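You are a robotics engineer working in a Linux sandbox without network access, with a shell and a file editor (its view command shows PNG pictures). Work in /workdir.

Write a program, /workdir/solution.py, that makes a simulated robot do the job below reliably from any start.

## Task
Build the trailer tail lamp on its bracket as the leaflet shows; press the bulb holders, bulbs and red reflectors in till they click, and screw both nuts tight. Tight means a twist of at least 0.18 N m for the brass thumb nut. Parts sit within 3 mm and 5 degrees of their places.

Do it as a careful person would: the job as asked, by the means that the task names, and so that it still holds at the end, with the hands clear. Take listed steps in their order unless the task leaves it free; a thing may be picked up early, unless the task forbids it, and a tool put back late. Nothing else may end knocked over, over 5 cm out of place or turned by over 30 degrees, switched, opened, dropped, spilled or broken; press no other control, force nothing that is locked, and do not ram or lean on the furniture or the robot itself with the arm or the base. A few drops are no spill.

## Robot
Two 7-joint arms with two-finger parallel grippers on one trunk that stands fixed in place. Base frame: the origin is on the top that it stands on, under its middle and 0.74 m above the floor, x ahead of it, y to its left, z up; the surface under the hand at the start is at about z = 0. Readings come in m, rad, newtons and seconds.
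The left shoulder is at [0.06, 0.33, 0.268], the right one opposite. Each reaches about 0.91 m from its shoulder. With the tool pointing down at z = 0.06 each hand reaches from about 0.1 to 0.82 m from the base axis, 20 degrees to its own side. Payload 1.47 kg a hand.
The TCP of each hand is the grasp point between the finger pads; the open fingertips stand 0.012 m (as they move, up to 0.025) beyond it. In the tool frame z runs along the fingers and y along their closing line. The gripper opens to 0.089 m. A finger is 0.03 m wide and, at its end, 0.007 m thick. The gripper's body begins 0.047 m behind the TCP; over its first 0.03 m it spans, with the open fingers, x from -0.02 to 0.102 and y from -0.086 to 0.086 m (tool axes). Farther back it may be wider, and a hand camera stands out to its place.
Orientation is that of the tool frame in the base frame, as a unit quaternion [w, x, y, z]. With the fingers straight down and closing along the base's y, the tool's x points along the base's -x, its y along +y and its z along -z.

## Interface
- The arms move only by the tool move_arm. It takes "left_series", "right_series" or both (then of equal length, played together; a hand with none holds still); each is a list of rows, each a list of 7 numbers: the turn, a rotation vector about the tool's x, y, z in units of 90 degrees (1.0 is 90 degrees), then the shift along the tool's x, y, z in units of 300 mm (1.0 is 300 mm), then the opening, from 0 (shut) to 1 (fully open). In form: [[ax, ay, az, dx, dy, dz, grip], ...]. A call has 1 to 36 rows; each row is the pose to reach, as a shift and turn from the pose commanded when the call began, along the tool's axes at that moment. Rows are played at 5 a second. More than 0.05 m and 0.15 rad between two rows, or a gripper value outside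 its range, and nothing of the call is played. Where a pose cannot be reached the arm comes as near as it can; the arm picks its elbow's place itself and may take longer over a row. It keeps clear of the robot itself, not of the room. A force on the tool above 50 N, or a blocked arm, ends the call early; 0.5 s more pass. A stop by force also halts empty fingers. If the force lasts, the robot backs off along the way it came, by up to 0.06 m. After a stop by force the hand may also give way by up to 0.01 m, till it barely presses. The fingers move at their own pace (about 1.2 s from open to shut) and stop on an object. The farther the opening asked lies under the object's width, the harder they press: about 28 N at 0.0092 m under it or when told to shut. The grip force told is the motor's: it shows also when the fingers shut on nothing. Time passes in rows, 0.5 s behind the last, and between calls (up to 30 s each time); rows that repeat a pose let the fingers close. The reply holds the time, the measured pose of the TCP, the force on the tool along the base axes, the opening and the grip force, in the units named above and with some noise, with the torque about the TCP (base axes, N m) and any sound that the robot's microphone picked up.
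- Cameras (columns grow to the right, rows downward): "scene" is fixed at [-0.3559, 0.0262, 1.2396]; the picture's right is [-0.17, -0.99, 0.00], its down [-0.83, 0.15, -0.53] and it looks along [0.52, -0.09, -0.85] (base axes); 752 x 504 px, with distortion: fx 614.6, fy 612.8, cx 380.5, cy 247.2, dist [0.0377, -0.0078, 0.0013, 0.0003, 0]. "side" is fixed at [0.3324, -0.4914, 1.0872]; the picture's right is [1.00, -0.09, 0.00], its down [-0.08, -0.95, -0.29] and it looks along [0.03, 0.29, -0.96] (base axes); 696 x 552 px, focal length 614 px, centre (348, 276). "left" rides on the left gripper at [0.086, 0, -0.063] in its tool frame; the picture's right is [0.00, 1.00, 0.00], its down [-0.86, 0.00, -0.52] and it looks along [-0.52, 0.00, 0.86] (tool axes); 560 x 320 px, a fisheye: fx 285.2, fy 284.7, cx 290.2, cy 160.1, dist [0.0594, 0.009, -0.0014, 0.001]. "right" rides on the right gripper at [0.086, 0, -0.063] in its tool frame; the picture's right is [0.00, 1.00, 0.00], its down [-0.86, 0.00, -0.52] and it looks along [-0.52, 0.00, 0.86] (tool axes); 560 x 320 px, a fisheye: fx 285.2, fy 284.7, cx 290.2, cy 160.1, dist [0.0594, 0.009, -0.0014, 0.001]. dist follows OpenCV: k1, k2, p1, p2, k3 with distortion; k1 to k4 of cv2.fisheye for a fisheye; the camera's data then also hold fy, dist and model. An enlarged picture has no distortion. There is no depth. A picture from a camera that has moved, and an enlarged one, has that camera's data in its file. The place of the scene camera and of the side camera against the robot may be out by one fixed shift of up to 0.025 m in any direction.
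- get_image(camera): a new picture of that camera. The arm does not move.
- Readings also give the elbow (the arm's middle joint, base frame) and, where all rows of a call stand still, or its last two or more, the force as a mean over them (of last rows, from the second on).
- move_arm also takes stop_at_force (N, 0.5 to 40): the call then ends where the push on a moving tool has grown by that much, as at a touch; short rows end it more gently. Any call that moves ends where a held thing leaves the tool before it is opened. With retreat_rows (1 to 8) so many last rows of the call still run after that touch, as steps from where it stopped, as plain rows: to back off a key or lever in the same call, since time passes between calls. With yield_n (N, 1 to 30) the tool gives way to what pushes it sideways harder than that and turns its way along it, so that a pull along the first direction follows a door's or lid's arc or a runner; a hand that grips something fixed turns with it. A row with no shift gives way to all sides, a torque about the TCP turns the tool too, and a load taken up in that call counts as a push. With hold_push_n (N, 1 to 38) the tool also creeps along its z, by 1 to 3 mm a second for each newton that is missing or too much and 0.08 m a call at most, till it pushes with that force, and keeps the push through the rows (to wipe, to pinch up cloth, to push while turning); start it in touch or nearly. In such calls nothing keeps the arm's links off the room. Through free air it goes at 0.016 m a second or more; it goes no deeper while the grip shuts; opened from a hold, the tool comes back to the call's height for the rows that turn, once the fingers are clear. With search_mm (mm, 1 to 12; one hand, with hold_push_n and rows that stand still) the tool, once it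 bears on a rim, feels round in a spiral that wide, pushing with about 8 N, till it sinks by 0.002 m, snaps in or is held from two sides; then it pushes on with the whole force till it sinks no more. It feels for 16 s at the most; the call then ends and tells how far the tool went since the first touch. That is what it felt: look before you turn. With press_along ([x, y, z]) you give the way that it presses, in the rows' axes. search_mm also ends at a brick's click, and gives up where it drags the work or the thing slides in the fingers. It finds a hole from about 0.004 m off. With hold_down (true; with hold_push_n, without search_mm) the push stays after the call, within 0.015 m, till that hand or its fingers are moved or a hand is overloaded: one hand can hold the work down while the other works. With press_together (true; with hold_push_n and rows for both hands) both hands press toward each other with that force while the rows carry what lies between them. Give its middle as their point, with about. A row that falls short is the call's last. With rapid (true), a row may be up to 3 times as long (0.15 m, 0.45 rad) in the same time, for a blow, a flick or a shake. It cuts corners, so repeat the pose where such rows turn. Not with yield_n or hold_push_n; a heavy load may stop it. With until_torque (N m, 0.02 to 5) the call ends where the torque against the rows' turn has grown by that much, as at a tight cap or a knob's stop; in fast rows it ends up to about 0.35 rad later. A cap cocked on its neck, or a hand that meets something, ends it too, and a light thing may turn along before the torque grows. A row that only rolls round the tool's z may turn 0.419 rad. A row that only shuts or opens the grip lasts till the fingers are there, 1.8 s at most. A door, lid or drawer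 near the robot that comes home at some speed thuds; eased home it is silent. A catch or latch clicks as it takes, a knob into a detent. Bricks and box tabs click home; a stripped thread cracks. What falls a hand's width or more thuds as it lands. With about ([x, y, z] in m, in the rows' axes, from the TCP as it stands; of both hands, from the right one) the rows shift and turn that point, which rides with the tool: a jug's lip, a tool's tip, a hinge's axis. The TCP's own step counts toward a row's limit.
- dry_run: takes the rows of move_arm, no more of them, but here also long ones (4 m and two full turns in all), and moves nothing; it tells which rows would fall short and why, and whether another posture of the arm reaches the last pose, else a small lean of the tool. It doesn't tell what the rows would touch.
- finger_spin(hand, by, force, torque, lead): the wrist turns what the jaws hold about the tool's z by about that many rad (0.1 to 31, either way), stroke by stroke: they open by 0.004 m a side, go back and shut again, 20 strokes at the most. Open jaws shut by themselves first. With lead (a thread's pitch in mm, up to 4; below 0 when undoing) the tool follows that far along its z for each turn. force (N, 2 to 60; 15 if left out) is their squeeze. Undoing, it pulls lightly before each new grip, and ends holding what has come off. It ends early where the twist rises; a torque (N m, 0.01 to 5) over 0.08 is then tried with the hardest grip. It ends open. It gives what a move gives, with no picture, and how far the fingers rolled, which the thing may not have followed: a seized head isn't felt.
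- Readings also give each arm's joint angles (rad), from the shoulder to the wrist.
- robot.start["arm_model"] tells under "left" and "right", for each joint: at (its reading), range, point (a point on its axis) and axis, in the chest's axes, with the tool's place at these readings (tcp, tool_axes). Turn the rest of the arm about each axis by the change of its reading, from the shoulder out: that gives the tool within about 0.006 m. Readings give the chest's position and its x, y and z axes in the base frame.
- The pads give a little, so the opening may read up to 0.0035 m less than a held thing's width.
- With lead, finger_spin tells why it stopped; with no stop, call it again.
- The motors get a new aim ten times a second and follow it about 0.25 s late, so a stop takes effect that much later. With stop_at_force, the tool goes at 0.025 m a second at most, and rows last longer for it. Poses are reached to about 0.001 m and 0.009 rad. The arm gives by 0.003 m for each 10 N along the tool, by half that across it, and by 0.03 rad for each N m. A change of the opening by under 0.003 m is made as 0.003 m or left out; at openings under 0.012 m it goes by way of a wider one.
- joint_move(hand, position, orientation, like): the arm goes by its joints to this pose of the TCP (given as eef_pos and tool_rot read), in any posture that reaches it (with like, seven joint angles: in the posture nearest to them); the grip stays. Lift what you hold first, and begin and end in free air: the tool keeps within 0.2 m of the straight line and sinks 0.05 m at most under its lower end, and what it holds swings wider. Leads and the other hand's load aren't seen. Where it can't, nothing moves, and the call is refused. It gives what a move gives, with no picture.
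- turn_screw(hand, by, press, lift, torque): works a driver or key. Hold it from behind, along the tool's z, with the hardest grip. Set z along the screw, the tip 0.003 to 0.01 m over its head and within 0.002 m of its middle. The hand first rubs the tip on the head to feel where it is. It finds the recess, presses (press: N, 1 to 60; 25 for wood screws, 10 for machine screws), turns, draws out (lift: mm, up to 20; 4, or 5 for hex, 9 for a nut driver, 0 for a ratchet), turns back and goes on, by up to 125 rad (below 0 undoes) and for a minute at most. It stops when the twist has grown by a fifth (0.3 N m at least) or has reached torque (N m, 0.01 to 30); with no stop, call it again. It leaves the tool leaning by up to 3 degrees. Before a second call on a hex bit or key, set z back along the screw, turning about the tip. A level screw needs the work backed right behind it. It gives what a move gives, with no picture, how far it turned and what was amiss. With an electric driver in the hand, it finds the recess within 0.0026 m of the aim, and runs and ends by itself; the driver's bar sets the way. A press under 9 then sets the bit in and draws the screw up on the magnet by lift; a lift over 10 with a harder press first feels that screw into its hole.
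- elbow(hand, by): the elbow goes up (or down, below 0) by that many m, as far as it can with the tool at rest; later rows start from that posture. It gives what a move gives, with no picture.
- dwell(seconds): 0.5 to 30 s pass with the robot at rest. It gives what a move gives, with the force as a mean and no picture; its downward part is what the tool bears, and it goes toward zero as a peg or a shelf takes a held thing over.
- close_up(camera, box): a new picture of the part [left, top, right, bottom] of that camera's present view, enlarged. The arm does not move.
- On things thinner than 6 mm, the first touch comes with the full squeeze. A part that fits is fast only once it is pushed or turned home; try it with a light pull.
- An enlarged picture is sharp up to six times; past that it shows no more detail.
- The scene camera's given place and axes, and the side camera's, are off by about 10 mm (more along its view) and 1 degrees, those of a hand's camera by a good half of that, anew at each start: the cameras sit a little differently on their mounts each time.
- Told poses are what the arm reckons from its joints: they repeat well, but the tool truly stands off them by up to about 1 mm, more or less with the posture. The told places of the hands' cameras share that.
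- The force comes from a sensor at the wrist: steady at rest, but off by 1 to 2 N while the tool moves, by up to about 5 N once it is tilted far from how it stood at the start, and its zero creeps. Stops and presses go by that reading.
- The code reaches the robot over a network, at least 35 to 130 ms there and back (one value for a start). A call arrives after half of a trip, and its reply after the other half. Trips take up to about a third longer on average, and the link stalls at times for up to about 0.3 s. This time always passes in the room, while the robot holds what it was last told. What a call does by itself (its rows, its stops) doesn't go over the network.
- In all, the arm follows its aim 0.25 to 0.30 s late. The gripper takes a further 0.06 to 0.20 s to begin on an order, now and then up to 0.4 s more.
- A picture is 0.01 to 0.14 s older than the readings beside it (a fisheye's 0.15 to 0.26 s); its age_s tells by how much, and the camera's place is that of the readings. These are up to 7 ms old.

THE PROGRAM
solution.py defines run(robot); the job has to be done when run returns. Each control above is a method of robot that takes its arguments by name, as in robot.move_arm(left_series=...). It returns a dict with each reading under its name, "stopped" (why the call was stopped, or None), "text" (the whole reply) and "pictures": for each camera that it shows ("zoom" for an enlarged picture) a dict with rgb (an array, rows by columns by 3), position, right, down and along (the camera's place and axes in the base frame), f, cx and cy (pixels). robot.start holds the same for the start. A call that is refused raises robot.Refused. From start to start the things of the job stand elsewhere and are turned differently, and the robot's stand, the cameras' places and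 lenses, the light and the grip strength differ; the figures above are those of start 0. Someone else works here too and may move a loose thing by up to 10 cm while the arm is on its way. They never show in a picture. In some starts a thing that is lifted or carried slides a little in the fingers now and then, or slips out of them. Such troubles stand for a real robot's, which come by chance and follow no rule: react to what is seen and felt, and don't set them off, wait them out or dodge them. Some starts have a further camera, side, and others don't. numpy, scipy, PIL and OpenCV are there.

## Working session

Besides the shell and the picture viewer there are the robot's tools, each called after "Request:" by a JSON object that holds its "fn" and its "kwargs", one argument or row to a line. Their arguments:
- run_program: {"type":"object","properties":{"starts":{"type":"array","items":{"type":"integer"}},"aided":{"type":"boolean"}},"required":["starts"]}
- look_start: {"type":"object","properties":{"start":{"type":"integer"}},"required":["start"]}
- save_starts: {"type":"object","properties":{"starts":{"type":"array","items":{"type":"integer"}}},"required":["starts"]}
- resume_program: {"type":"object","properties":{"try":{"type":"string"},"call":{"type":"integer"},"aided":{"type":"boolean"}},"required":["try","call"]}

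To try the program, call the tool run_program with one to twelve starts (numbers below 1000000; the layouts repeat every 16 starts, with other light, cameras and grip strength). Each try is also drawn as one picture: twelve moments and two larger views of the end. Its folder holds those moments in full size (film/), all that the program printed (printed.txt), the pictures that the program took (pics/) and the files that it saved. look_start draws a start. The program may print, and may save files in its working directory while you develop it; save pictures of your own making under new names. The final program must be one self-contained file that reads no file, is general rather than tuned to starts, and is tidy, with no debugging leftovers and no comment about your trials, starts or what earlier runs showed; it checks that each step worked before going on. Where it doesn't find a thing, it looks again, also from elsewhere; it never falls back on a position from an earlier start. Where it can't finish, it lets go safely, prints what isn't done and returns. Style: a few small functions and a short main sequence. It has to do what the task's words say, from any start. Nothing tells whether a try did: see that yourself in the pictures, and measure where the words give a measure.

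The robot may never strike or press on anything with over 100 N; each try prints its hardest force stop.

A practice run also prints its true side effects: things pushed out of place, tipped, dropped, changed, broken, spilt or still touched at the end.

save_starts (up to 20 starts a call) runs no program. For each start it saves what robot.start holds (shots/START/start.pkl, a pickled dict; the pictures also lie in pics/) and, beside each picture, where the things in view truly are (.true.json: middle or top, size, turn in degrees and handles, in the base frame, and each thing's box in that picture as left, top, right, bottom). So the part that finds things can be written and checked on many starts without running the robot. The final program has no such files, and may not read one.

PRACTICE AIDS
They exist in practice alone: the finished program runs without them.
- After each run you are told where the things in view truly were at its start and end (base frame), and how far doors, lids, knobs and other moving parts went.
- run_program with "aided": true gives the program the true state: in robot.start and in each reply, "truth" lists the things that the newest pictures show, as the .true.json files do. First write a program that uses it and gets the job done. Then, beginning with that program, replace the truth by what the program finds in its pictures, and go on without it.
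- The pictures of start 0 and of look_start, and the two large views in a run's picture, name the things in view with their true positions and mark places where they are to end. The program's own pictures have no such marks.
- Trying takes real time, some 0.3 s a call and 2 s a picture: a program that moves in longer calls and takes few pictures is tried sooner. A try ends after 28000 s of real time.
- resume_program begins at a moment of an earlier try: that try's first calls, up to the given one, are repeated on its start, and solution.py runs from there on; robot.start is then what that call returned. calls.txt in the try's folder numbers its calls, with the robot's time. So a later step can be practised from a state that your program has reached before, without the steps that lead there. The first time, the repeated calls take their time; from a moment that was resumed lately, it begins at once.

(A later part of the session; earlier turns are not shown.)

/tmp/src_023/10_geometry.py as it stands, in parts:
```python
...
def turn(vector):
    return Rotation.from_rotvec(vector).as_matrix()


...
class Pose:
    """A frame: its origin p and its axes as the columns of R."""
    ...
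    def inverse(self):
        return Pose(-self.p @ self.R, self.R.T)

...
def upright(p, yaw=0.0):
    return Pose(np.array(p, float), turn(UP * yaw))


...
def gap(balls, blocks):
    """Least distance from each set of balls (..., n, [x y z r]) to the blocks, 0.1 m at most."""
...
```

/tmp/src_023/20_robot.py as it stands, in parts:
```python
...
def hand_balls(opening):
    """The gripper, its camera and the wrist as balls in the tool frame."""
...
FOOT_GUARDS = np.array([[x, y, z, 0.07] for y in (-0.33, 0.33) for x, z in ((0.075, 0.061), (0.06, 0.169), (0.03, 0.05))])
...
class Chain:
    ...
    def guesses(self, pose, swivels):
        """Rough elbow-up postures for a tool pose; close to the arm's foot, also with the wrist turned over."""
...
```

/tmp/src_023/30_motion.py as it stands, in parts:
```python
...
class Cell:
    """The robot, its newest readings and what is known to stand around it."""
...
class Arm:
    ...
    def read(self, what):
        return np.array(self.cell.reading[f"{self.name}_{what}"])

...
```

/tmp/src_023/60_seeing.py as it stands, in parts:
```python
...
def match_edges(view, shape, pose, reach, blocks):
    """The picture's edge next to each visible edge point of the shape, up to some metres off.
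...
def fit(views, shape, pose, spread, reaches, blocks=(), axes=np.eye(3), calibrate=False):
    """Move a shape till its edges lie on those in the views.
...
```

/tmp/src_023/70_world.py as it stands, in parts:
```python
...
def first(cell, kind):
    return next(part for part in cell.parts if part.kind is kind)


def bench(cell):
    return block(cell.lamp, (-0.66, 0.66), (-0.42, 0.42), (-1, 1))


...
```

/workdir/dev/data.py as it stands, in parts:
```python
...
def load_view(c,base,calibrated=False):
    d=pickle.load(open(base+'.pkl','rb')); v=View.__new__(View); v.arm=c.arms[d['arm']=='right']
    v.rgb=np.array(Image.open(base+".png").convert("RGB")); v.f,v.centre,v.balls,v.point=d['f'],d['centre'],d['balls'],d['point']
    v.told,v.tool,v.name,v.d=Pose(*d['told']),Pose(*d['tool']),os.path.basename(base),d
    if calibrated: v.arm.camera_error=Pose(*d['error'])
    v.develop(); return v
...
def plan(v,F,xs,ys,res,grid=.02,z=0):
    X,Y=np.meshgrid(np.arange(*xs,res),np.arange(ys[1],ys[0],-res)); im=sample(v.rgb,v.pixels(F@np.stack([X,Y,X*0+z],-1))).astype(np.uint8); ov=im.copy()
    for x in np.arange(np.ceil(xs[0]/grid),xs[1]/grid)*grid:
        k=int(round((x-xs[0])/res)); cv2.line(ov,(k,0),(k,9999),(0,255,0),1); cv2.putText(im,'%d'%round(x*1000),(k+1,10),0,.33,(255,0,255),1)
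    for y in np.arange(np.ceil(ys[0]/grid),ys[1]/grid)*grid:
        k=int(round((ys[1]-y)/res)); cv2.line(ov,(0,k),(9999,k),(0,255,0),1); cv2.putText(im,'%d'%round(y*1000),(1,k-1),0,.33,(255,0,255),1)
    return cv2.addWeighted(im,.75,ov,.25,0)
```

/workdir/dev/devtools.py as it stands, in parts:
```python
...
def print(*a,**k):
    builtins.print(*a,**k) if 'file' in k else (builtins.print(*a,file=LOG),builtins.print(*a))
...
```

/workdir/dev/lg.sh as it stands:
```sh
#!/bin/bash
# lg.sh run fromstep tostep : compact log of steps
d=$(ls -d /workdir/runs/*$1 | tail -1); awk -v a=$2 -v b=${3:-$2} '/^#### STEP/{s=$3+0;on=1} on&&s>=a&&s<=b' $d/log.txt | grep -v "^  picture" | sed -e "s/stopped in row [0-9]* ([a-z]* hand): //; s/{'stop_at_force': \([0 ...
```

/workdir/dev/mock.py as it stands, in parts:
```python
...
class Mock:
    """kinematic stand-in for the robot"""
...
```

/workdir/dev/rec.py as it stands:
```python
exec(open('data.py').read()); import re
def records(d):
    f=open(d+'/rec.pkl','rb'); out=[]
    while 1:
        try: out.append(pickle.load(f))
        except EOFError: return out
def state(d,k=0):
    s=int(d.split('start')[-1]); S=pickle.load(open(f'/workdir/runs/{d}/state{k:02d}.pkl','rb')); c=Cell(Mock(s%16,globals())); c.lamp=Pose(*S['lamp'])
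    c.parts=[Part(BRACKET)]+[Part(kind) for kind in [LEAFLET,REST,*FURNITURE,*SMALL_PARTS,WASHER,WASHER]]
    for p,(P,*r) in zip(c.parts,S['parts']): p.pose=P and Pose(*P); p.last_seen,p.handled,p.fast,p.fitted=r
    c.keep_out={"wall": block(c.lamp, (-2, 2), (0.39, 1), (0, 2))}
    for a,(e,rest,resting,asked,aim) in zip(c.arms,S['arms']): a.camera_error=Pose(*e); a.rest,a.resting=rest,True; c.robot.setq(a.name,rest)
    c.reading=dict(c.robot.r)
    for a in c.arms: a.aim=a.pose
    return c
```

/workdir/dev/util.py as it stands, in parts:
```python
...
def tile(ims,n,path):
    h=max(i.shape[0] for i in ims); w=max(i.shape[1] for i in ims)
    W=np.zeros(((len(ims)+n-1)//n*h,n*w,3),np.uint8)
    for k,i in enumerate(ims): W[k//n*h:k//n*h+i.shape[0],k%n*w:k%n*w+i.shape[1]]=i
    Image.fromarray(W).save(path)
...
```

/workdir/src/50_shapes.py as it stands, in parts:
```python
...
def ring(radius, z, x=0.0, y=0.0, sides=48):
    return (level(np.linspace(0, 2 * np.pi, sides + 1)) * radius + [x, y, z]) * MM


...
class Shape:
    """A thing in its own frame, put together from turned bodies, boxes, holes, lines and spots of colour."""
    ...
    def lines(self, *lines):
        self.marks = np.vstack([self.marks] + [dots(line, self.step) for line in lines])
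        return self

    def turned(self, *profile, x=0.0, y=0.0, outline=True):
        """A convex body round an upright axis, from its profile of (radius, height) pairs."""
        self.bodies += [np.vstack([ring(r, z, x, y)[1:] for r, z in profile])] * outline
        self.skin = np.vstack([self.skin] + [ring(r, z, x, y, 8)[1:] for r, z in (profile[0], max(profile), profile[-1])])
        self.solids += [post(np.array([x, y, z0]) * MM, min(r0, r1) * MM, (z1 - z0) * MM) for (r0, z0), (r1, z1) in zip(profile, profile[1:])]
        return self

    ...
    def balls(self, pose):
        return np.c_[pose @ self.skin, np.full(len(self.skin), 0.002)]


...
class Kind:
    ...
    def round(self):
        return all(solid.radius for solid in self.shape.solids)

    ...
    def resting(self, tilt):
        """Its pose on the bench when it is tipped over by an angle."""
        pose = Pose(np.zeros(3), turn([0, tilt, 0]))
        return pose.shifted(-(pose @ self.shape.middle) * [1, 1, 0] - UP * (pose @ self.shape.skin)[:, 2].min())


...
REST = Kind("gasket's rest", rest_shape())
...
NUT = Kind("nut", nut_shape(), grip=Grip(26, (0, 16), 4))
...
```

```bash
cd /workdir/dev; W=250 ./lg.sh 023_start70 3 | awk 'NR>14' | grep -v "m [lr]  p.*w0.0[0-9]* $" | head -40; echo ...; W=250 ./lg.sh 023_start70 3 | tail -22;  W=250 ./lg.sh 023_start70 17 | grep -v "m [lr]  p.*w0.0[0-9]* $"| head -70
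```

```text
check_load: v0195 shift [ .2 -1.5  .7] turn [-.    -.001 -.   ] edges .53
lamp_in: shift [-.3091  .9527  .319 ] yaw .0008 tilt .0029
  [197] 344s m l feel3.5 p[.2155,-.316,.0563] F[-.6,.8,.3] w0.0241 FORCE
  [198] 348s m l {push: 7,'yield_n': 1} p[.2151,-.3161,.0538] F[-1.4,.5,7.2] w0.0241 
  [199] 350s m l {push: 1.5,'yield_n': 1} p[.2151,-.3162,.0539] F[-.3,-1.1,1.6] w0.0241 
check_seat: white holder {'v0203': [.19, .8, .8, .25]} (array([-1.3,  .3,  6.2]), (0.0)) 
  [205] 361s joint l  p[.4778,.0489,.5061] F[-.4,-.1,-.2] w0.0328 
  [206] 363s joint l  p[.3283,.4765,.6932] F[.3,-.3,.2] w0.0328 
  [207] joint_move REFUSED it found no way there; nothing moved {'position': [.504, -.439, .681], 'like': [-.948, -.757, .495, 2.096, -1.133, .271, .06]}
  [208] joint_move REFUSED it found no way there; nothing moved {'position': [.382, -.535, .747], 'like': [-.706, -.628, .242, 1.697, -.576, .987, .038]}
  [209] 365s joint r  p[.3513,-.5268,.7171] F[.5,-.3,.4] w0.012 
  [210] 366s joint r  p[.3827,-.5343,.7469] F[.8,-.3,.3] w0.012 
  [211] 367s joint r  p[.4362,-.4979,.7465] F[1.0,-.8,.0] w0.012 
  [212] 368s joint r  p[.5037,-.4386,.6804] F[.4,-.6,.3] w0.012 
  [213] 370s joint r  p[.5454,-.3873,.5374] F[.8,-.8,-.5] w0.012 
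  [214] 371s joint r  p[.5146,-.3584,.3527] F[.0,-.1,1.1] w0.012 
  [215] 372s joint r  p[.3945,-.3415,.1868] F[.4,-.7,.7] w0.012 
  [216] joint_move REFUSED it found no way there; nothing moved {'position': [.22, -.311, .107], 'like': [-1.431, -1.015, 1.0, 2.895, -2.247, -1.159, .105]}
  [217] 373s joint r  p[.3094,-.3302,.1343] F[.3,-.9,.5] w0.012 
  [218] joint_move REFUSED it found no way there; nothing moved {'position': [.22, -.311, .107], 'like': [-1.431, -1.015, 1.0, 2.895, -2.247, -1.159, .105]}
  [220] joint_move REFUSED it found no way there; nothing moved {'position': [.22, -.311, .107], 'like': [-1.431, -1.015, 1.0, 2.895, -2.247, -1.159, .105]}
  [221] joint_move REFUSED it found no way there; nothing moved {'position': [.215, -.308, .114], 'like': [-1.183, -.783, .876, 2.851, -2.44, -.991, .394]}
  [222] joint_move REFUSED it found no way there; nothing moved {'position': [.216, -.309, .113], 'like': [-1.059, -.668, .814, 2.828, -2.536, -.906, .539]}
  [224] joint_move REFUSED it found no way there; nothing moved {'position': [.215, -.308, .114], 'like': [-1.183, -.783, .876, 2.851, -2.44, -.991, .394]}
  [226] joint_move REFUSED it found no way there; nothing moved {'position': [.216, -.308, .112], 'like': [-1.307, -.899, .938, 2.873, -2.343, -1.075, .249]}
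  [228] joint_move REFUSED it found no way there; nothing moved {'position': [.22, -.311, .107], 'like': [-1.431, -1.015, 1.0, 2.895, -2.247, -1.159, .105]}
  [229] joint_move REFUSED it found no way there; nothing moved {'position': [.212, -.305, .117], 'like': [-1.127, -.774, .84, 2.849, -2.469, -.99, .441]}
  [230] joint_move REFUSED it found no way there; nothing moved {'position': [.212, -.306, .117], 'like': [-.974, -.654, .761, 2.826, -2.579, -.905, .609]}
  [232] joint_move REFUSED it found no way there; nothing moved {'position': [.212, -.305, .117], 'like': [-1.127, -.774, .84, 2.849, -2.469, -.99, .441]}
  [234] joint_move REFUSED it found no way there; nothing moved {'position': [.215, -.306, .114], 'like': [-1.279, -.895, .92, 2.872, -2.358, -1.074, .273]}
  [237] joint_move REFUSED it found no way there; nothing moved {'position': [.22, -.311, .107], 'like': [-1.431, -1.015, 1.0, 2.895, -2.247, -1.159, -.157]}
  [238] joint_move REFUSED it found no way there; nothing moved {'position': [.212, -.303, .119], 'like': [-1.106, -.773, .83, 2.847, -2.476, -.993, .328]}
  [239] joint_move REFUSED it found no way there; nothing moved {'position': [.212, -.304, .119], 'like': [-.943, -.653, .746, 2.822, -2.591, -.909, .57]}
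  [241] joint_move REFUSED it found no way there; nothing moved {'position': [.212, -.303, .119], 'like': [-1.106, -.773, .83, 2.847, -2.476, -.993, .328]}
  [243] joint_move REFUSED it found no way there; nothing moved {'position': [.215, -.305, .115], 'like': [-1.268, -.894, .915, 2.871, -2.362, -1.076, .085]}
  [245] joint_move REFUSED it found no way there; nothing moved {'position': [.22, -.311, .107], 'like': [-1.431, -1.015, 1.0, 2.895, -2.247, -1.159, -.157]}
  [246] joint_move REFUSED it found no way there; nothing moved {'position': [.211, -.302, .121], 'like': [-1.074, -.759, .81, 2.843, -2.495, -.987, .257]}
  [247] joint_move REFUSED it found no way there; nothing moved {'position': [.211, -.303, .121], 'like': [-.895, -.632, .716, 2.817, -2.618, -.901, .465]}
  [249] joint_move REFUSED it found no way there; nothing moved {'position': [.211, -.302, .121], 'like': [-1.074, -.759, .81, 2.843, -2.495, -.987, .257]}
  [251] joint_move REFUSED it found no way there; nothing moved {'position': [.214, -.304, .116], 'like': [-1.252, -.887, .905, 2.869, -2.371, -1.073, .05]}
...
  [350] joint_move REFUSED it found no way there; nothing moved {'position': [.213, -.305, .117], 'like': [-1.135, -.779, .844, 2.85, -2.462, -.993, -2.446]}
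  [351] 438s m r  p[.2125,-.3047,.1171] F[.3,-.2,.1] w0.012 
  [352] joint_move REFUSED it found no way there; nothing moved {'position': [.215, -.306, .114], 'like': [-1.283, -.898, .922, 2.873, -2.354, -1.076, -2.611]}
  [353] 439s m r  p[.2147,-.3055,.1139] F[.5,-.4,.6] w0.012 
  [354] 440s m r  p[.2152,-.3061,.1141] F[.4,-.3,.4] w0.012 
  [355] joint_move REFUSED it found no way there; nothing moved {'position': [.261, -.246, .181], 'like': [-.568, -.544, .546, 2.614, -2.628, -.969, -.712]}
  [356] 442s joint r  p[.2424,-.2768,.1462] F[.1,-.6,.0] w0.012 
  [357] joint_move REFUSED it found no way there; nothing moved {'position': [.261, -.246, .181], 'like': [-.568, -.544, .546, 2.614, -2.628, -.969, -.712]}
  [358] 443s joint r  p[.2529,-.2617,.1635] F[.0,-.4,.4] w0.012 
  [359] joint_move REFUSED it found no way there; nothing moved {'position': [.261, -.246, .181], 'like': [-.568, -.544, .546, 2.614, -2.628, -.969, -.712]}
  [360] 444s joint r  p[.2572,-.2537,.1724] F[.0,-.4,.3] w0.012 
  [361] joint_move REFUSED it found no way there; nothing moved {'position': [.261, -.246, .181], 'like': [-.568, -.544, .546, 2.614, -2.628, -.969, -.712]}
  [362] 445s m r  p[.2614,-.2459,.1811] F[.0,-.6,-.2] w0.012 
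  [363] 448s joint r  p[.22,-.3111,.1073] F[.3,-.1,.3] w0.012 
  [364] 449s m r  p[.2198,-.3105,.0739] F[.0,.0,.1] w0.012 
  [365] 450s m r  p[.2196,-.3109,.0749] F[.3,-.2,.3] w0.012 
  [366] 452s m r feel3 p[.2199,-.3114,.0631] F[.6,-.2,1.1] w0.012 FORCE
  [367] 455s m r {push: 12,'yield_n': 1.2} p[.22,-.3114,.0611] F[.1,-.2,12.2] w0.012 
  [368] 458s m r {push: 17,'yield_n': 1.2} p[.2201,-.3114,.0569] F[-.1,.4,15.9] w0.0123 heard: snap
  [369] 461s m r {push: 1.5,'yield_n': 1.2} p[.2188,-.3108,.057] F[-.2,.0,3.5] w0.012 
  [370] 462s m r  p[.2207,-.3117,.1069] F[.6,-.1,-.1] w0.012 
check_seat: white holder {'v0372': [.87, .87, .22, .12]} (array([-.3, -.2, -.6]), (0.0)) fast
#### STEP 17 nut at call 884 clock 1511
plan_next: == nut FIT left cost1.4 slants .20 .20 open0.044 twist[. . .] from [.2057 .2275 .0038] to [ .2193 -.3703  .065 ] hold [.0055 .     .0314] [6s cpu]
  [886] 1521s joint l  p[.2935,-.1285,.208] F[.0,.4,.4] w0.0436 
  [887] 1523s joint l  p[.1985,.224,.1033] F[-.3,.2,.3] w0.0436 
examine: v0889 nut .79 moved [2.4 .5 .2] -> [.208  .228  .0002] yaw0.524 tilt0.000
  [891] 1528s m l feel5 p[.213,.2306,.0315] F[-.2,.5,.5] w0.0436 
  [894] joint_move REFUSED it found no way there; nothing moved {'position': [.373, -.22, .314], 'like': [1.498, .094, -.446, 2.025, 1.556, .291, 2.026]}
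  [895] 1534s joint l  p[.3724,-.0133,.1858] F[-.3,.5,-.2] w0.0256 
  [896] joint_move REFUSED it found no way there; nothing moved {'position': [.373, -.22, .314], 'like': [1.498, .094, -.446, 2.025, 1.556, .291, 2.026]}
  [897] 1535s joint l  p[.3917,-.1272,.2548] F[-.1,.6,-.1] w0.0256 
  [898] 1536s joint l  p[.373,-.2201,.3142] F[-.5,.5,-.3] w0.0256 
  [899] 1537s joint l  p[.3308,-.2835,.3461] F[-.6,.5,-.4] w0.0256 
  [900] 1538s joint l  p[.2877,-.3153,.3504] F[-.4,.3,-.4] w0.0256 
  [901] 1540s joint l  p[.2603,-.3182,.3324] F[-.4,.4,-.1] w0.0256 
  [902] 1541s joint l  p[.2578,-.298,.3096] F[-.5,.5,.0] w0.0256 
  [903] 1542s joint l  p[.2153,-.374,.152] F[-.6,.5,.4] w0.0256 
check_load: v0905 shift [ .  -1.9 -. ] turn [ .    -.001  .   ] edges .09
lamp_in: shift [.1975 1.2878 .5001] yaw .0004 tilt .0024
  [907] 1547s m l feel3.5 p[.2163,-.3739,.1011] F[-.3,1.0,1.2] w0.0256 FORCE
  [908] 1551s m l {push: 7,'yield_n': 1} p[.2165,-.3743,.1011] F[.1,-.1,6.6] w0.0256 
  [909] 1553s m l {push: 1.5,'yield_n': 1} p[.2158,-.3733,.101] F[-.5,1.0,1.2] w0.0256 
  [910] 1561s m l {push: 7,s: 3} p[.2128,-.3749,.0929] F[.1,-.5,1.4] w0.0252 went: [-.0033,-.0011,-.0083] | it sank and bears again,or is held from two sides
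  [911] 1563s m l {push: 1.5,'yield_n': 1} p[.2128,-.3748,.0929] F[-.5,1.1,.8] w0.0252 
check_seat: nut {'v0915': [.34, .23, .75, .75]} (array([-1.1, -.2, 10. ]), (0.0)) 
  [917] 1572s joint l  p[.4558,-.1156,.3792] F[-.2,.1,.5] w0.0345 
  [918] 1573s joint l  p[.422,.1768,.5284] F[-.6,.0,.7] w0.0345 
  [919] 1576s joint l  p[.3299,.4765,.6918] F[-.3,.5,-.1] w0.0345 
  [920] joint_move REFUSED it found no way there; nothing moved {'position': [.511, -.556, .654], 'like': [-.716, -.501, .244, 2.012, -1.425, .402, .307]}
  [921] joint_move REFUSED it found no way there; nothing moved {'position': [.382, -.607, .718], 'like': [-.596, -.502, .116, 1.659, -.716, 1.049, .156]}
  [922] 1577s joint r  p[.3508,-.5637,.6993] F[.5,-.3,1.3] w0.0348 
  [923] 1578s joint r  p[.3825,-.6064,.7173] F[1.2,-.4,.9] w0.0348 
  [924] 1580s joint r  p[.4409,-.6,.7143] F[1.1,-.1,.7] w0.0348 
  [925] 1581s joint r  p[.5113,-.5557,.6531] F[.9,-.4,1.4] w0.0348 
  [926] 1583s joint r  p[.5513,-.4943,.5261] F[.8,-.3,1.2] w0.0348 
  [927] 1584s joint r  p[.5159,-.4338,.3591] F[.4,-.6,1.6] w0.0348 
  [928] 1585s joint r  p[.3949,-.3902,.2132] F[.2,-.5,.9] w0.0348 
  [929] 1587s joint r  p[.2197,-.3689,.1431] F[.1,-.7,.8] w0.0348 
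  [932] 1654s finge r {'by': 12.566370614359172,'lead': 1.25,'torque': .25} p[.2194,-.369,.0909] F[.2,-.9,1.3] w0.0393 fingers rolled: 4.014 | strokes: 8
  [934] 1718s finge r {'by': 12.566370614359172,'lead': 1.25,'torque': .25} p[.2197,-.3685,.0887] F[.3,-.4,1.0] w0.0387 fingers rolled: 4.189 | strokes: 8
  [937] 1784s finge r {'by': 12.566370614359172,'lead': 1.25,'torque': .25} p[.2196,-.3687,.0845] F[.1,-.6,1.0] w0.0387 fingers rolled: 4.189 | strokes: 8
  [939] 1849s finge r {'by': 12.566370614359172,'lead': 1.25,'torque': .25} p[.2197,-.3694,.0835] F[-.3,-.2,1.0] w0.0387 fingers rolled: 4.189 | strokes: 8
  [942] 1915s finge r {'by': 12.566370614359172,'lead': 1.25,'torque': .25} p[.2195,-.3694,.0847] F[.1,-.2,.5] w0.0387 fingers rolled: 4.189 | strokes: 8
  [944] 1980s finge r {'by': 12.566370614359172,'lead': 1.25,'torque': .25} p[.2193,-.3699,.0834] F[.2,-.2,.8] w0.0396 fingers rolled: 4.189 | strokes: 8
check_seat: nut {'v0947': [.87, .88, .88, .13]} (array([ .8, -.1,  3.4]), (0.0)) 
  [949] 1986s joint r  p[.2203,-.3711,.1435] F[.2,.0,.6] w0.0356 
  [954] 2056s finge r {'by': 12.566370614359172,'lead': 1.25,'torque': .25} p[.2192,-.3697,.0905] F[.4,.0,.4] w0.0396 fingers rolled: 6.283 | strokes: 8
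  [956] 2121s finge r {'by': 12.566370614359172,'lead': 1.25,'torque': .25} p[.2193,-.3699,.089] F[-.1,.1,.3] w0.0387 fingers rolled: 4.712 | strokes: 8
WATCHDOG
```

```bash
cd /workdir/dev; export OMP_NUM_THREADS=1 OPENBLAS_NUM_THREADS=1; grep -h "check_load" ../runs/02[03]_start*/log.txt | python3 -c "
import sys,re,numpy as np
L=[(l,np.array(re.search(r'shift \[(.*?)\]',l).group(1).split(),float)) for l in sys.stdin if 'shift' in l]
print(len(L)); [print(l.strip()) for l,v in L if np.abs(v).max()>2.2]"; cat > t47.py <<'E'
exec(open('rec.py').read())
for d in sorted(glob.glob('/workdir/runs/02[1-3]_start*')):
    if not os.path.exists(d+'/rec.pkl'): continue
    c=Cell(Mock(int(d.split('start')[-1])%16,globals()))
    try: R=records(d)
    except Exception: continue
    for r in R:
        if 'other arm' in r['text']:
            B={a.name:a.chain.balls(np.array([r['after'][a.name][0]]),hand_balls(r['after'][a.name][1]))[0] for a in c.arms}
            h=r['hand']; o='left' if h=='right' else 'right'; A,O=B[h],B[o]
            D=np.linalg.norm(A[:,None,:3]-O[None,:,:3],axis=2)-A[:,None,3]-O[None,:,3]; i,j=np.unravel_index(D.argmin(),D.shape)
            F=np.linalg.norm(A[:,None,:3]-FOOT_GUARDS[None,:,:3],axis=2)-A[:,None,3]-.07; F[:5]=1; k,m=np.unravel_index(F.argmin(),F.shape)
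            print(d[-11:],r['n'],h,'q',np.round(r['after'][h][0],2),'other',np.round(r['after'][o][0],2),'gap',round(D[i,j]*1e3),i,j,A[i].round(3),O[j].round(3),'foot',round(F[k,m]*1e3),k,m,'own',np.round(gap(A[None,2:],c.own)*1e3))
print([r['text'] for r in R if r['control']=='finger_spin'][-1][-400:])
E
python3 t47.py
```

```text
282
check_load: v0546 shift [ 0.  -0.6  5.5] turn [-0.     0.001 -0.   ] edges 0.36
check_load: v0731 shift [0.1 0.2 2.7] turn [-0.    -0.001 -0.   ] edges 0.39
check_load: v0452 shift [0.  1.  5.2] turn [ 0. -0.  0.] edges 0.52
check_load: v0529 shift [-0.2 -0.6  6.8] turn [0.    0.003 0.001] edges 0.69
/021_start2 393 right q [ 1.35  0.2   0.2   2.17 -0.06  0.78 -2.88] other [-0.48 -0.5  -0.    1.3  -0.01  1.7   0.01] gap 43 13 0 [0.081 0.189 0.207 0.024] [0.074 0.303 0.268 0.062] foot 53 13 4 own [37.]
/021_start5 22 left q [ 1.44  0.77 -0.14  1.32  0.11  1.06  3.06] other [-0.48 -0.5  -0.01  1.31 -0.01  1.7   0.01] gap 28 20 1 [ 0.209 -0.305  0.28   0.046] [ 0.074 -0.303  0.268  0.062] foot 12 39 1 own [32.]
/021_start5 130 left q [ 2.05  0.37 -0.55  2.13  0.88  0.76  1.22] other [-0.47 -0.5  -0.01  1.31 -0.01  1.7   0.01] gap 42 20 1 [ 0.092 -0.156  0.246  0.046] [ 0.074 -0.303  0.268  0.062] foot 18 56 1 own [34.]
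/021_start5 246 left q [ 1.6   0.28  0.07  2.17 -0.03  0.69  2.32] other [-0.47 -0.5  -0.01  1.31 -0.01  1.7   0.01] gap 52 22 2 [ 0.012 -0.152  0.326  0.046] [ 0.022 -0.311  0.345  0.062] foot 46 56 1 own [10.]
/021_start5 332 right q [ 1.28  0.41  0.05  1.89 -0.03  0.84 -0.02] other [-0.47 -0.5  -0.01  1.3  -0.02  1.7   0.01] gap 47 20 0 [0.19  0.202 0.283 0.046] [0.074 0.303 0.268 0.062] foot 55 39 4 own [77.]
/021_start5 482 right q [ 1.05  0.35  0.64  2.17 -0.31  0.71 -0.74] other [-0.47 -0.5  -0.01  1.3  -0.02  1.7   0.01] gap 54 22 2 [0.008 0.151 0.327 0.046] [0.023 0.311 0.345 0.062] foot 42 56 4 own [25.]
/021_start8 438 right q [ 1.9   0.57 -0.59  1.96  0.48  0.34 -0.03] other [-0.48 -0.5  -0.01  1.3  -0.01  1.7   0.01] gap 46 20 0 [0.191 0.204 0.257 0.046] [0.074 0.304 0.268 0.062] foot 39 39 4 own [56.]
/021_start8 500 right q [ 2.02  0.27 -0.54  2.18  0.2   0.74  1.24] other [-0.48 -0.5  -0.01  1.3  -0.01  1.7   0.01] gap 50 20 0 [0.098 0.148 0.275 0.046] [0.074 0.304 0.268 0.062] foot 47 39 4 own [54.]
023_start64 182 right q [ 0.75  0.32  0.96  1.95 -0.31  1.41  0.  ] other [ 0.12 -0.5  -0.    1.3  -0.02  1.7   0.01] gap 46 11 0 [0.03  0.192 0.201 0.022] [0.056 0.3   0.268 0.062] foot 53 11 4 own [41.]
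023_start64 184 right q [ 0.74  0.3   0.96  1.94 -0.3   1.43 -0.01] other [ 0.12 -0.5  -0.    1.3  -0.02  1.7   0.01] gap 42 11 0 [0.03  0.191 0.211 0.022] [0.056 0.3   0.268 0.062] foot 56 11 4 own [43.]
023_start64 185 right q [ 0.74  0.3   0.96  1.94 -0.3   1.43 -0.01] other [ 0.12 -0.5  -0.    1.3  -0.02  1.7   0.01] gap 42 11 0 [0.03  0.191 0.211 0.022] [0.056 0.3   0.268 0.062] foot 56 11 4 own [43.]
023_start64 186 right q [ 0.74  0.3   0.96  1.94 -0.3   1.43 -0.01] other [ 0.12 -0.5  -0.    1.3  -0.02  1.7   0.01] gap 42 11 0 [0.03  0.191 0.211 0.022] [0.056 0.3   0.268 0.062] foot 56 11 4 own [43.]
023_start64 187 right q [ 0.74  0.3   0.96  1.94 -0.3   1.43 -0.01] other [ 0.12 -0.5  -0.    1.3  -0.02  1.7   0.01] gap 42 11 0 [0.03  0.191 0.211 0.022] [0.056 0.3   0.268 0.062] foot 56 11 4 own [43.]
023_start65 21 left q [ 1.33  0.31 -0.02  1.69  0.    1.14  2.71] other [-0.48 -0.5  -0.01  1.3  -0.01  1.7   0.01] gap 47 39 1 [ 0.128 -0.197  0.277  0.011] [ 0.074 -0.303  0.268  0.062] foot 81 23 1 own [90.]
023_start79 481 right q [ 1.27  0.31  0.41  2.2   0.11  0.59 -1.32] other [-0.48 -0.5  -0.01  1.31 -0.01  1.7   0.01] gap 54 21 0 [0.026 0.15  0.286 0.046] [0.074 0.303 0.268 0.062] foot 50 56 4 own [17.]
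023_start79 491 right q [ 0.81  0.33  0.86  2.19 -0.2   0.74 -1.07] other [-0.48 -0.5  -0.01  1.3  -0.01  1.7   0.01] gap 57 20 0 [0.026 0.146 0.278 0.046] [0.074 0.303 0.268 0.062] foot 50 56 4 own [37.]
ight_wrist_torque: [-0.05, -0.05, -0.07]
right_gripper_width: 0.0696
right_gripper_force: 0.1
right_joint angles: [0.197, -0.504, 0.002, 1.311, 0.002, 1.691, 0.002]
right_elbow: [-0.0341, -0.3491, 0.5501]
chest position: [-0.0, 0.0002, 0.268]
chest axes: [[1.0, 0.0, 0.0], [0.0, 1.0, 0.0], [0.0, 0.0, 1.0]]
fingers rolled: 0.297
strokes: 2
stopped: the twist at the wrist rose to the torque asked for
```

```bash
cd /workdir/dev; export OMP_NUM_THREADS=1 OPENBLAS_NUM_THREADS=1; grep -B3 "check_load: v0\(546\|452\|529\) shift \[.* [56]\.[0-9]\]" ../runs/02[03]_start*/log.txt | grep "check_load" ; cat > t48.py <<'E'
exec(open('rec.py').read())
c=state('023_start73',16); V=[load_view(c,f'/workdir/runs/023_start73/v0{n}',True) for n in (574,577,580)]
rest=first(c,REST).pose; print(rest.p,rest.yaw)
ims=[cv2.resize(plan(v,rest,(-.14,.14),(-.06,.06),.0005,.01,.012),None,None,1.5,1.5) for v in V[1:]]
inv=upright([.395,.21,0])@NUT.resting(np.pi)
head=Shape(2).turned((12.8,6),(12.8,16)).lines(ring(12.8,6),ring(12.8,16))
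best=None
for g in guesses(V[1],NUT.shape,upright([0,0,-.006]),(0,),[],3,bench(c)): print(g.p); best=best or g
P=fit(V,head,Pose(best.p*[1,1,0]+[0,0,.016],turn([0,np.pi,0])),[.003,.003,.002,.001,.001,.001],[.003,.002,.001,.0005]); print(P.p)
row=[]
for z in (.01,.016):
  for v in V: row.append(cv2.resize(plan(v,upright(P.p*[1,1,0]),(-.02,.02),(-.02,.02),.00015,.005,z),(280,280)))
ims.append(np.hstack(row[:3])); ims.append(np.hstack(row[3:]))
tile(ims,2,'/tmp/a.png')
E
python3 t48.py
```

```text
../runs/020_start56/log.txt:check_load: v0546 shift [ 0.  -0.6  5.5] turn [-0.     0.001 -0.   ] edges 0.36
../runs/023_start77/log.txt:check_load: v0452 shift [0.  1.  5.2] turn [ 0. -0.  0.] edges 0.52
../runs/023_start79/log.txt:check_load: v0529 shift [-0.2 -0.6  6.8] turn [0.    0.003 0.001] edges 0.69
[ 0.3206  0.1749 -0.0005] -0.001257941672173544
[ 0.3908  0.1829 -0.006 ]
[ 0.6147  0.1159 -0.006 ]
[ 0.3847  0.1798 -0.006 ]
[0.3893 0.1816 0.0192]
```

View /tmp/a.png

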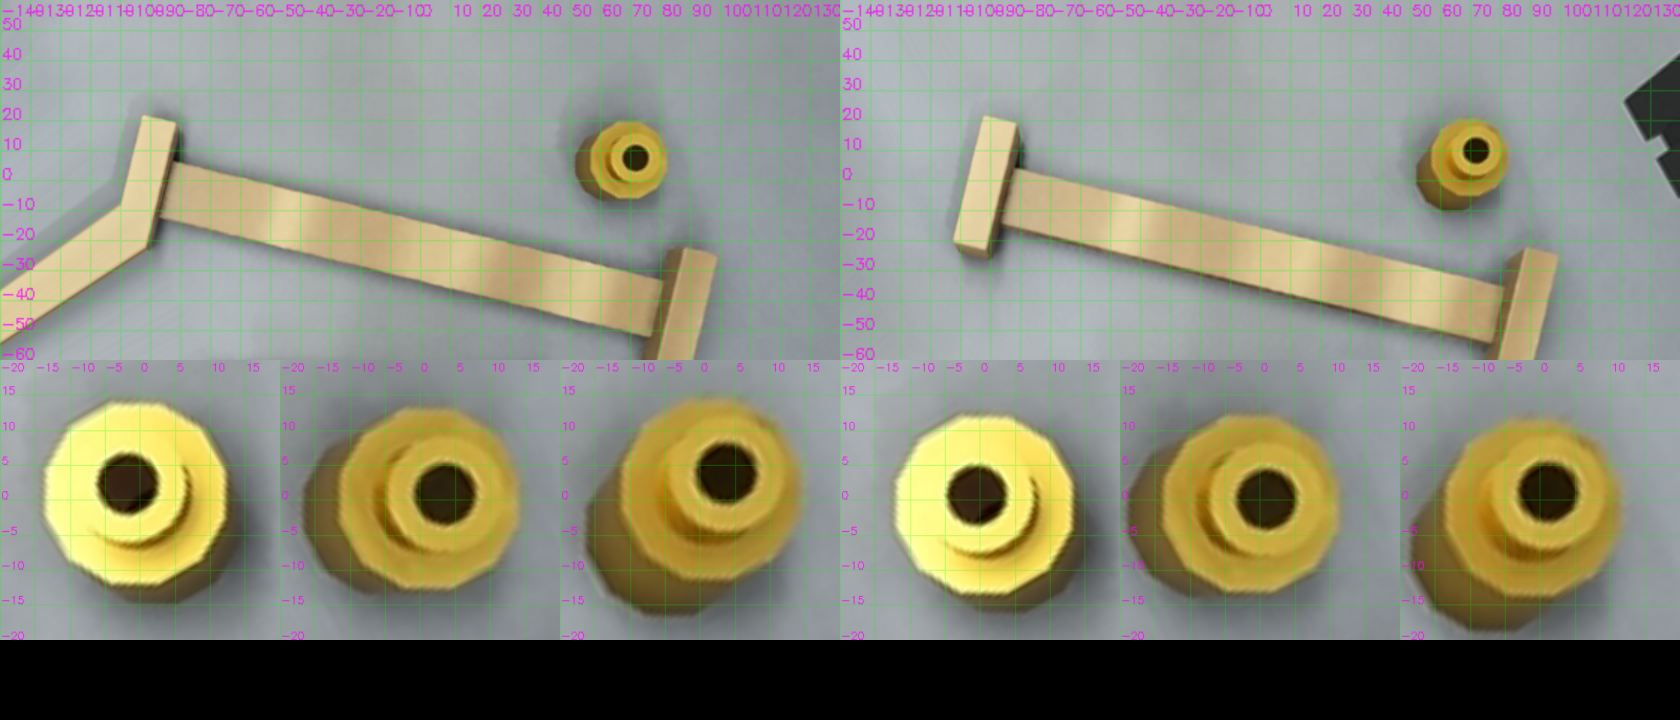

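```bash
cd /workdir/dev; export OMP_NUM_THREADS=1 OPENBLAS_NUM_THREADS=1; cat > t48.py <<'E'
exec(open('rec.py').read())
c=state('023_start73',16); V=[load_view(c,f'/workdir/runs/023_start73/v0{n}',True) for n in (574,577,580)]
for name,sh,z in (('hole',Shape(1).lines(ring(4.2,0)),.018),('neck',Shape(1).lines(ring(8,0)),.018),('head',Shape(1).lines(ring(12.8,0)),.014)):
    P=fit(V,sh,upright([.3893,.1816,z]),[.003,.003,.003,1e-4,1e-4,1e-4],[.002,.001,.0007,.0005]); print(name,P.p*1000,[round(match_edges(v,sh,P,.0004,())[2].mean(),2) for v in V])
c=state('023_start73',0); rest=first(c,REST).pose; ims=[]
for f in sorted(glob.glob('/workdir/runs/023_start73/v0*.pkl')):
    d=pickle.load(open(f,'rb')); T=Pose(*d['told']); l=T.inverse()@(rest@[.09,0,0]); u=l[:2]/l[2]*d['f']+d['centre']
    if l[2]>0 and (u>30).all() and (u<530).all():
        v=load_view(c,f[:-4],True); im=plan(v,rest,(-.16,.16),(-.07,.07),.0008,.05,.012); cv2.putText(im,v.name,(30,40),0,.6,(255,0,0),2); ims.append(im)
print(len(ims)); tile(ims[:24],4,'/tmp/a.png')
E
python3 t48.py; grep "####" ../runs/023_start73/log.txt | head -4
```

```text
hole [389.2919 181.6425  18.3954] [np.float64(0.99), np.float64(0.98), np.float64(0.99)]
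neck [389.2024 181.5956  18.5383] [np.float64(0.37), np.float64(0.76), np.float64(0.6)]
head [389.2939 181.6237  13.2306] [np.float64(0.93), np.float64(0.93), np.float64(0.93)]
23
#### STEP 0 gasket at call 66 clock 105
#### STEP 1 orange holder at call 88 clock 170
#### STEP 2 red holder at call 123 clock 232
#### STEP 3 white holder at call 162 clock 297
```

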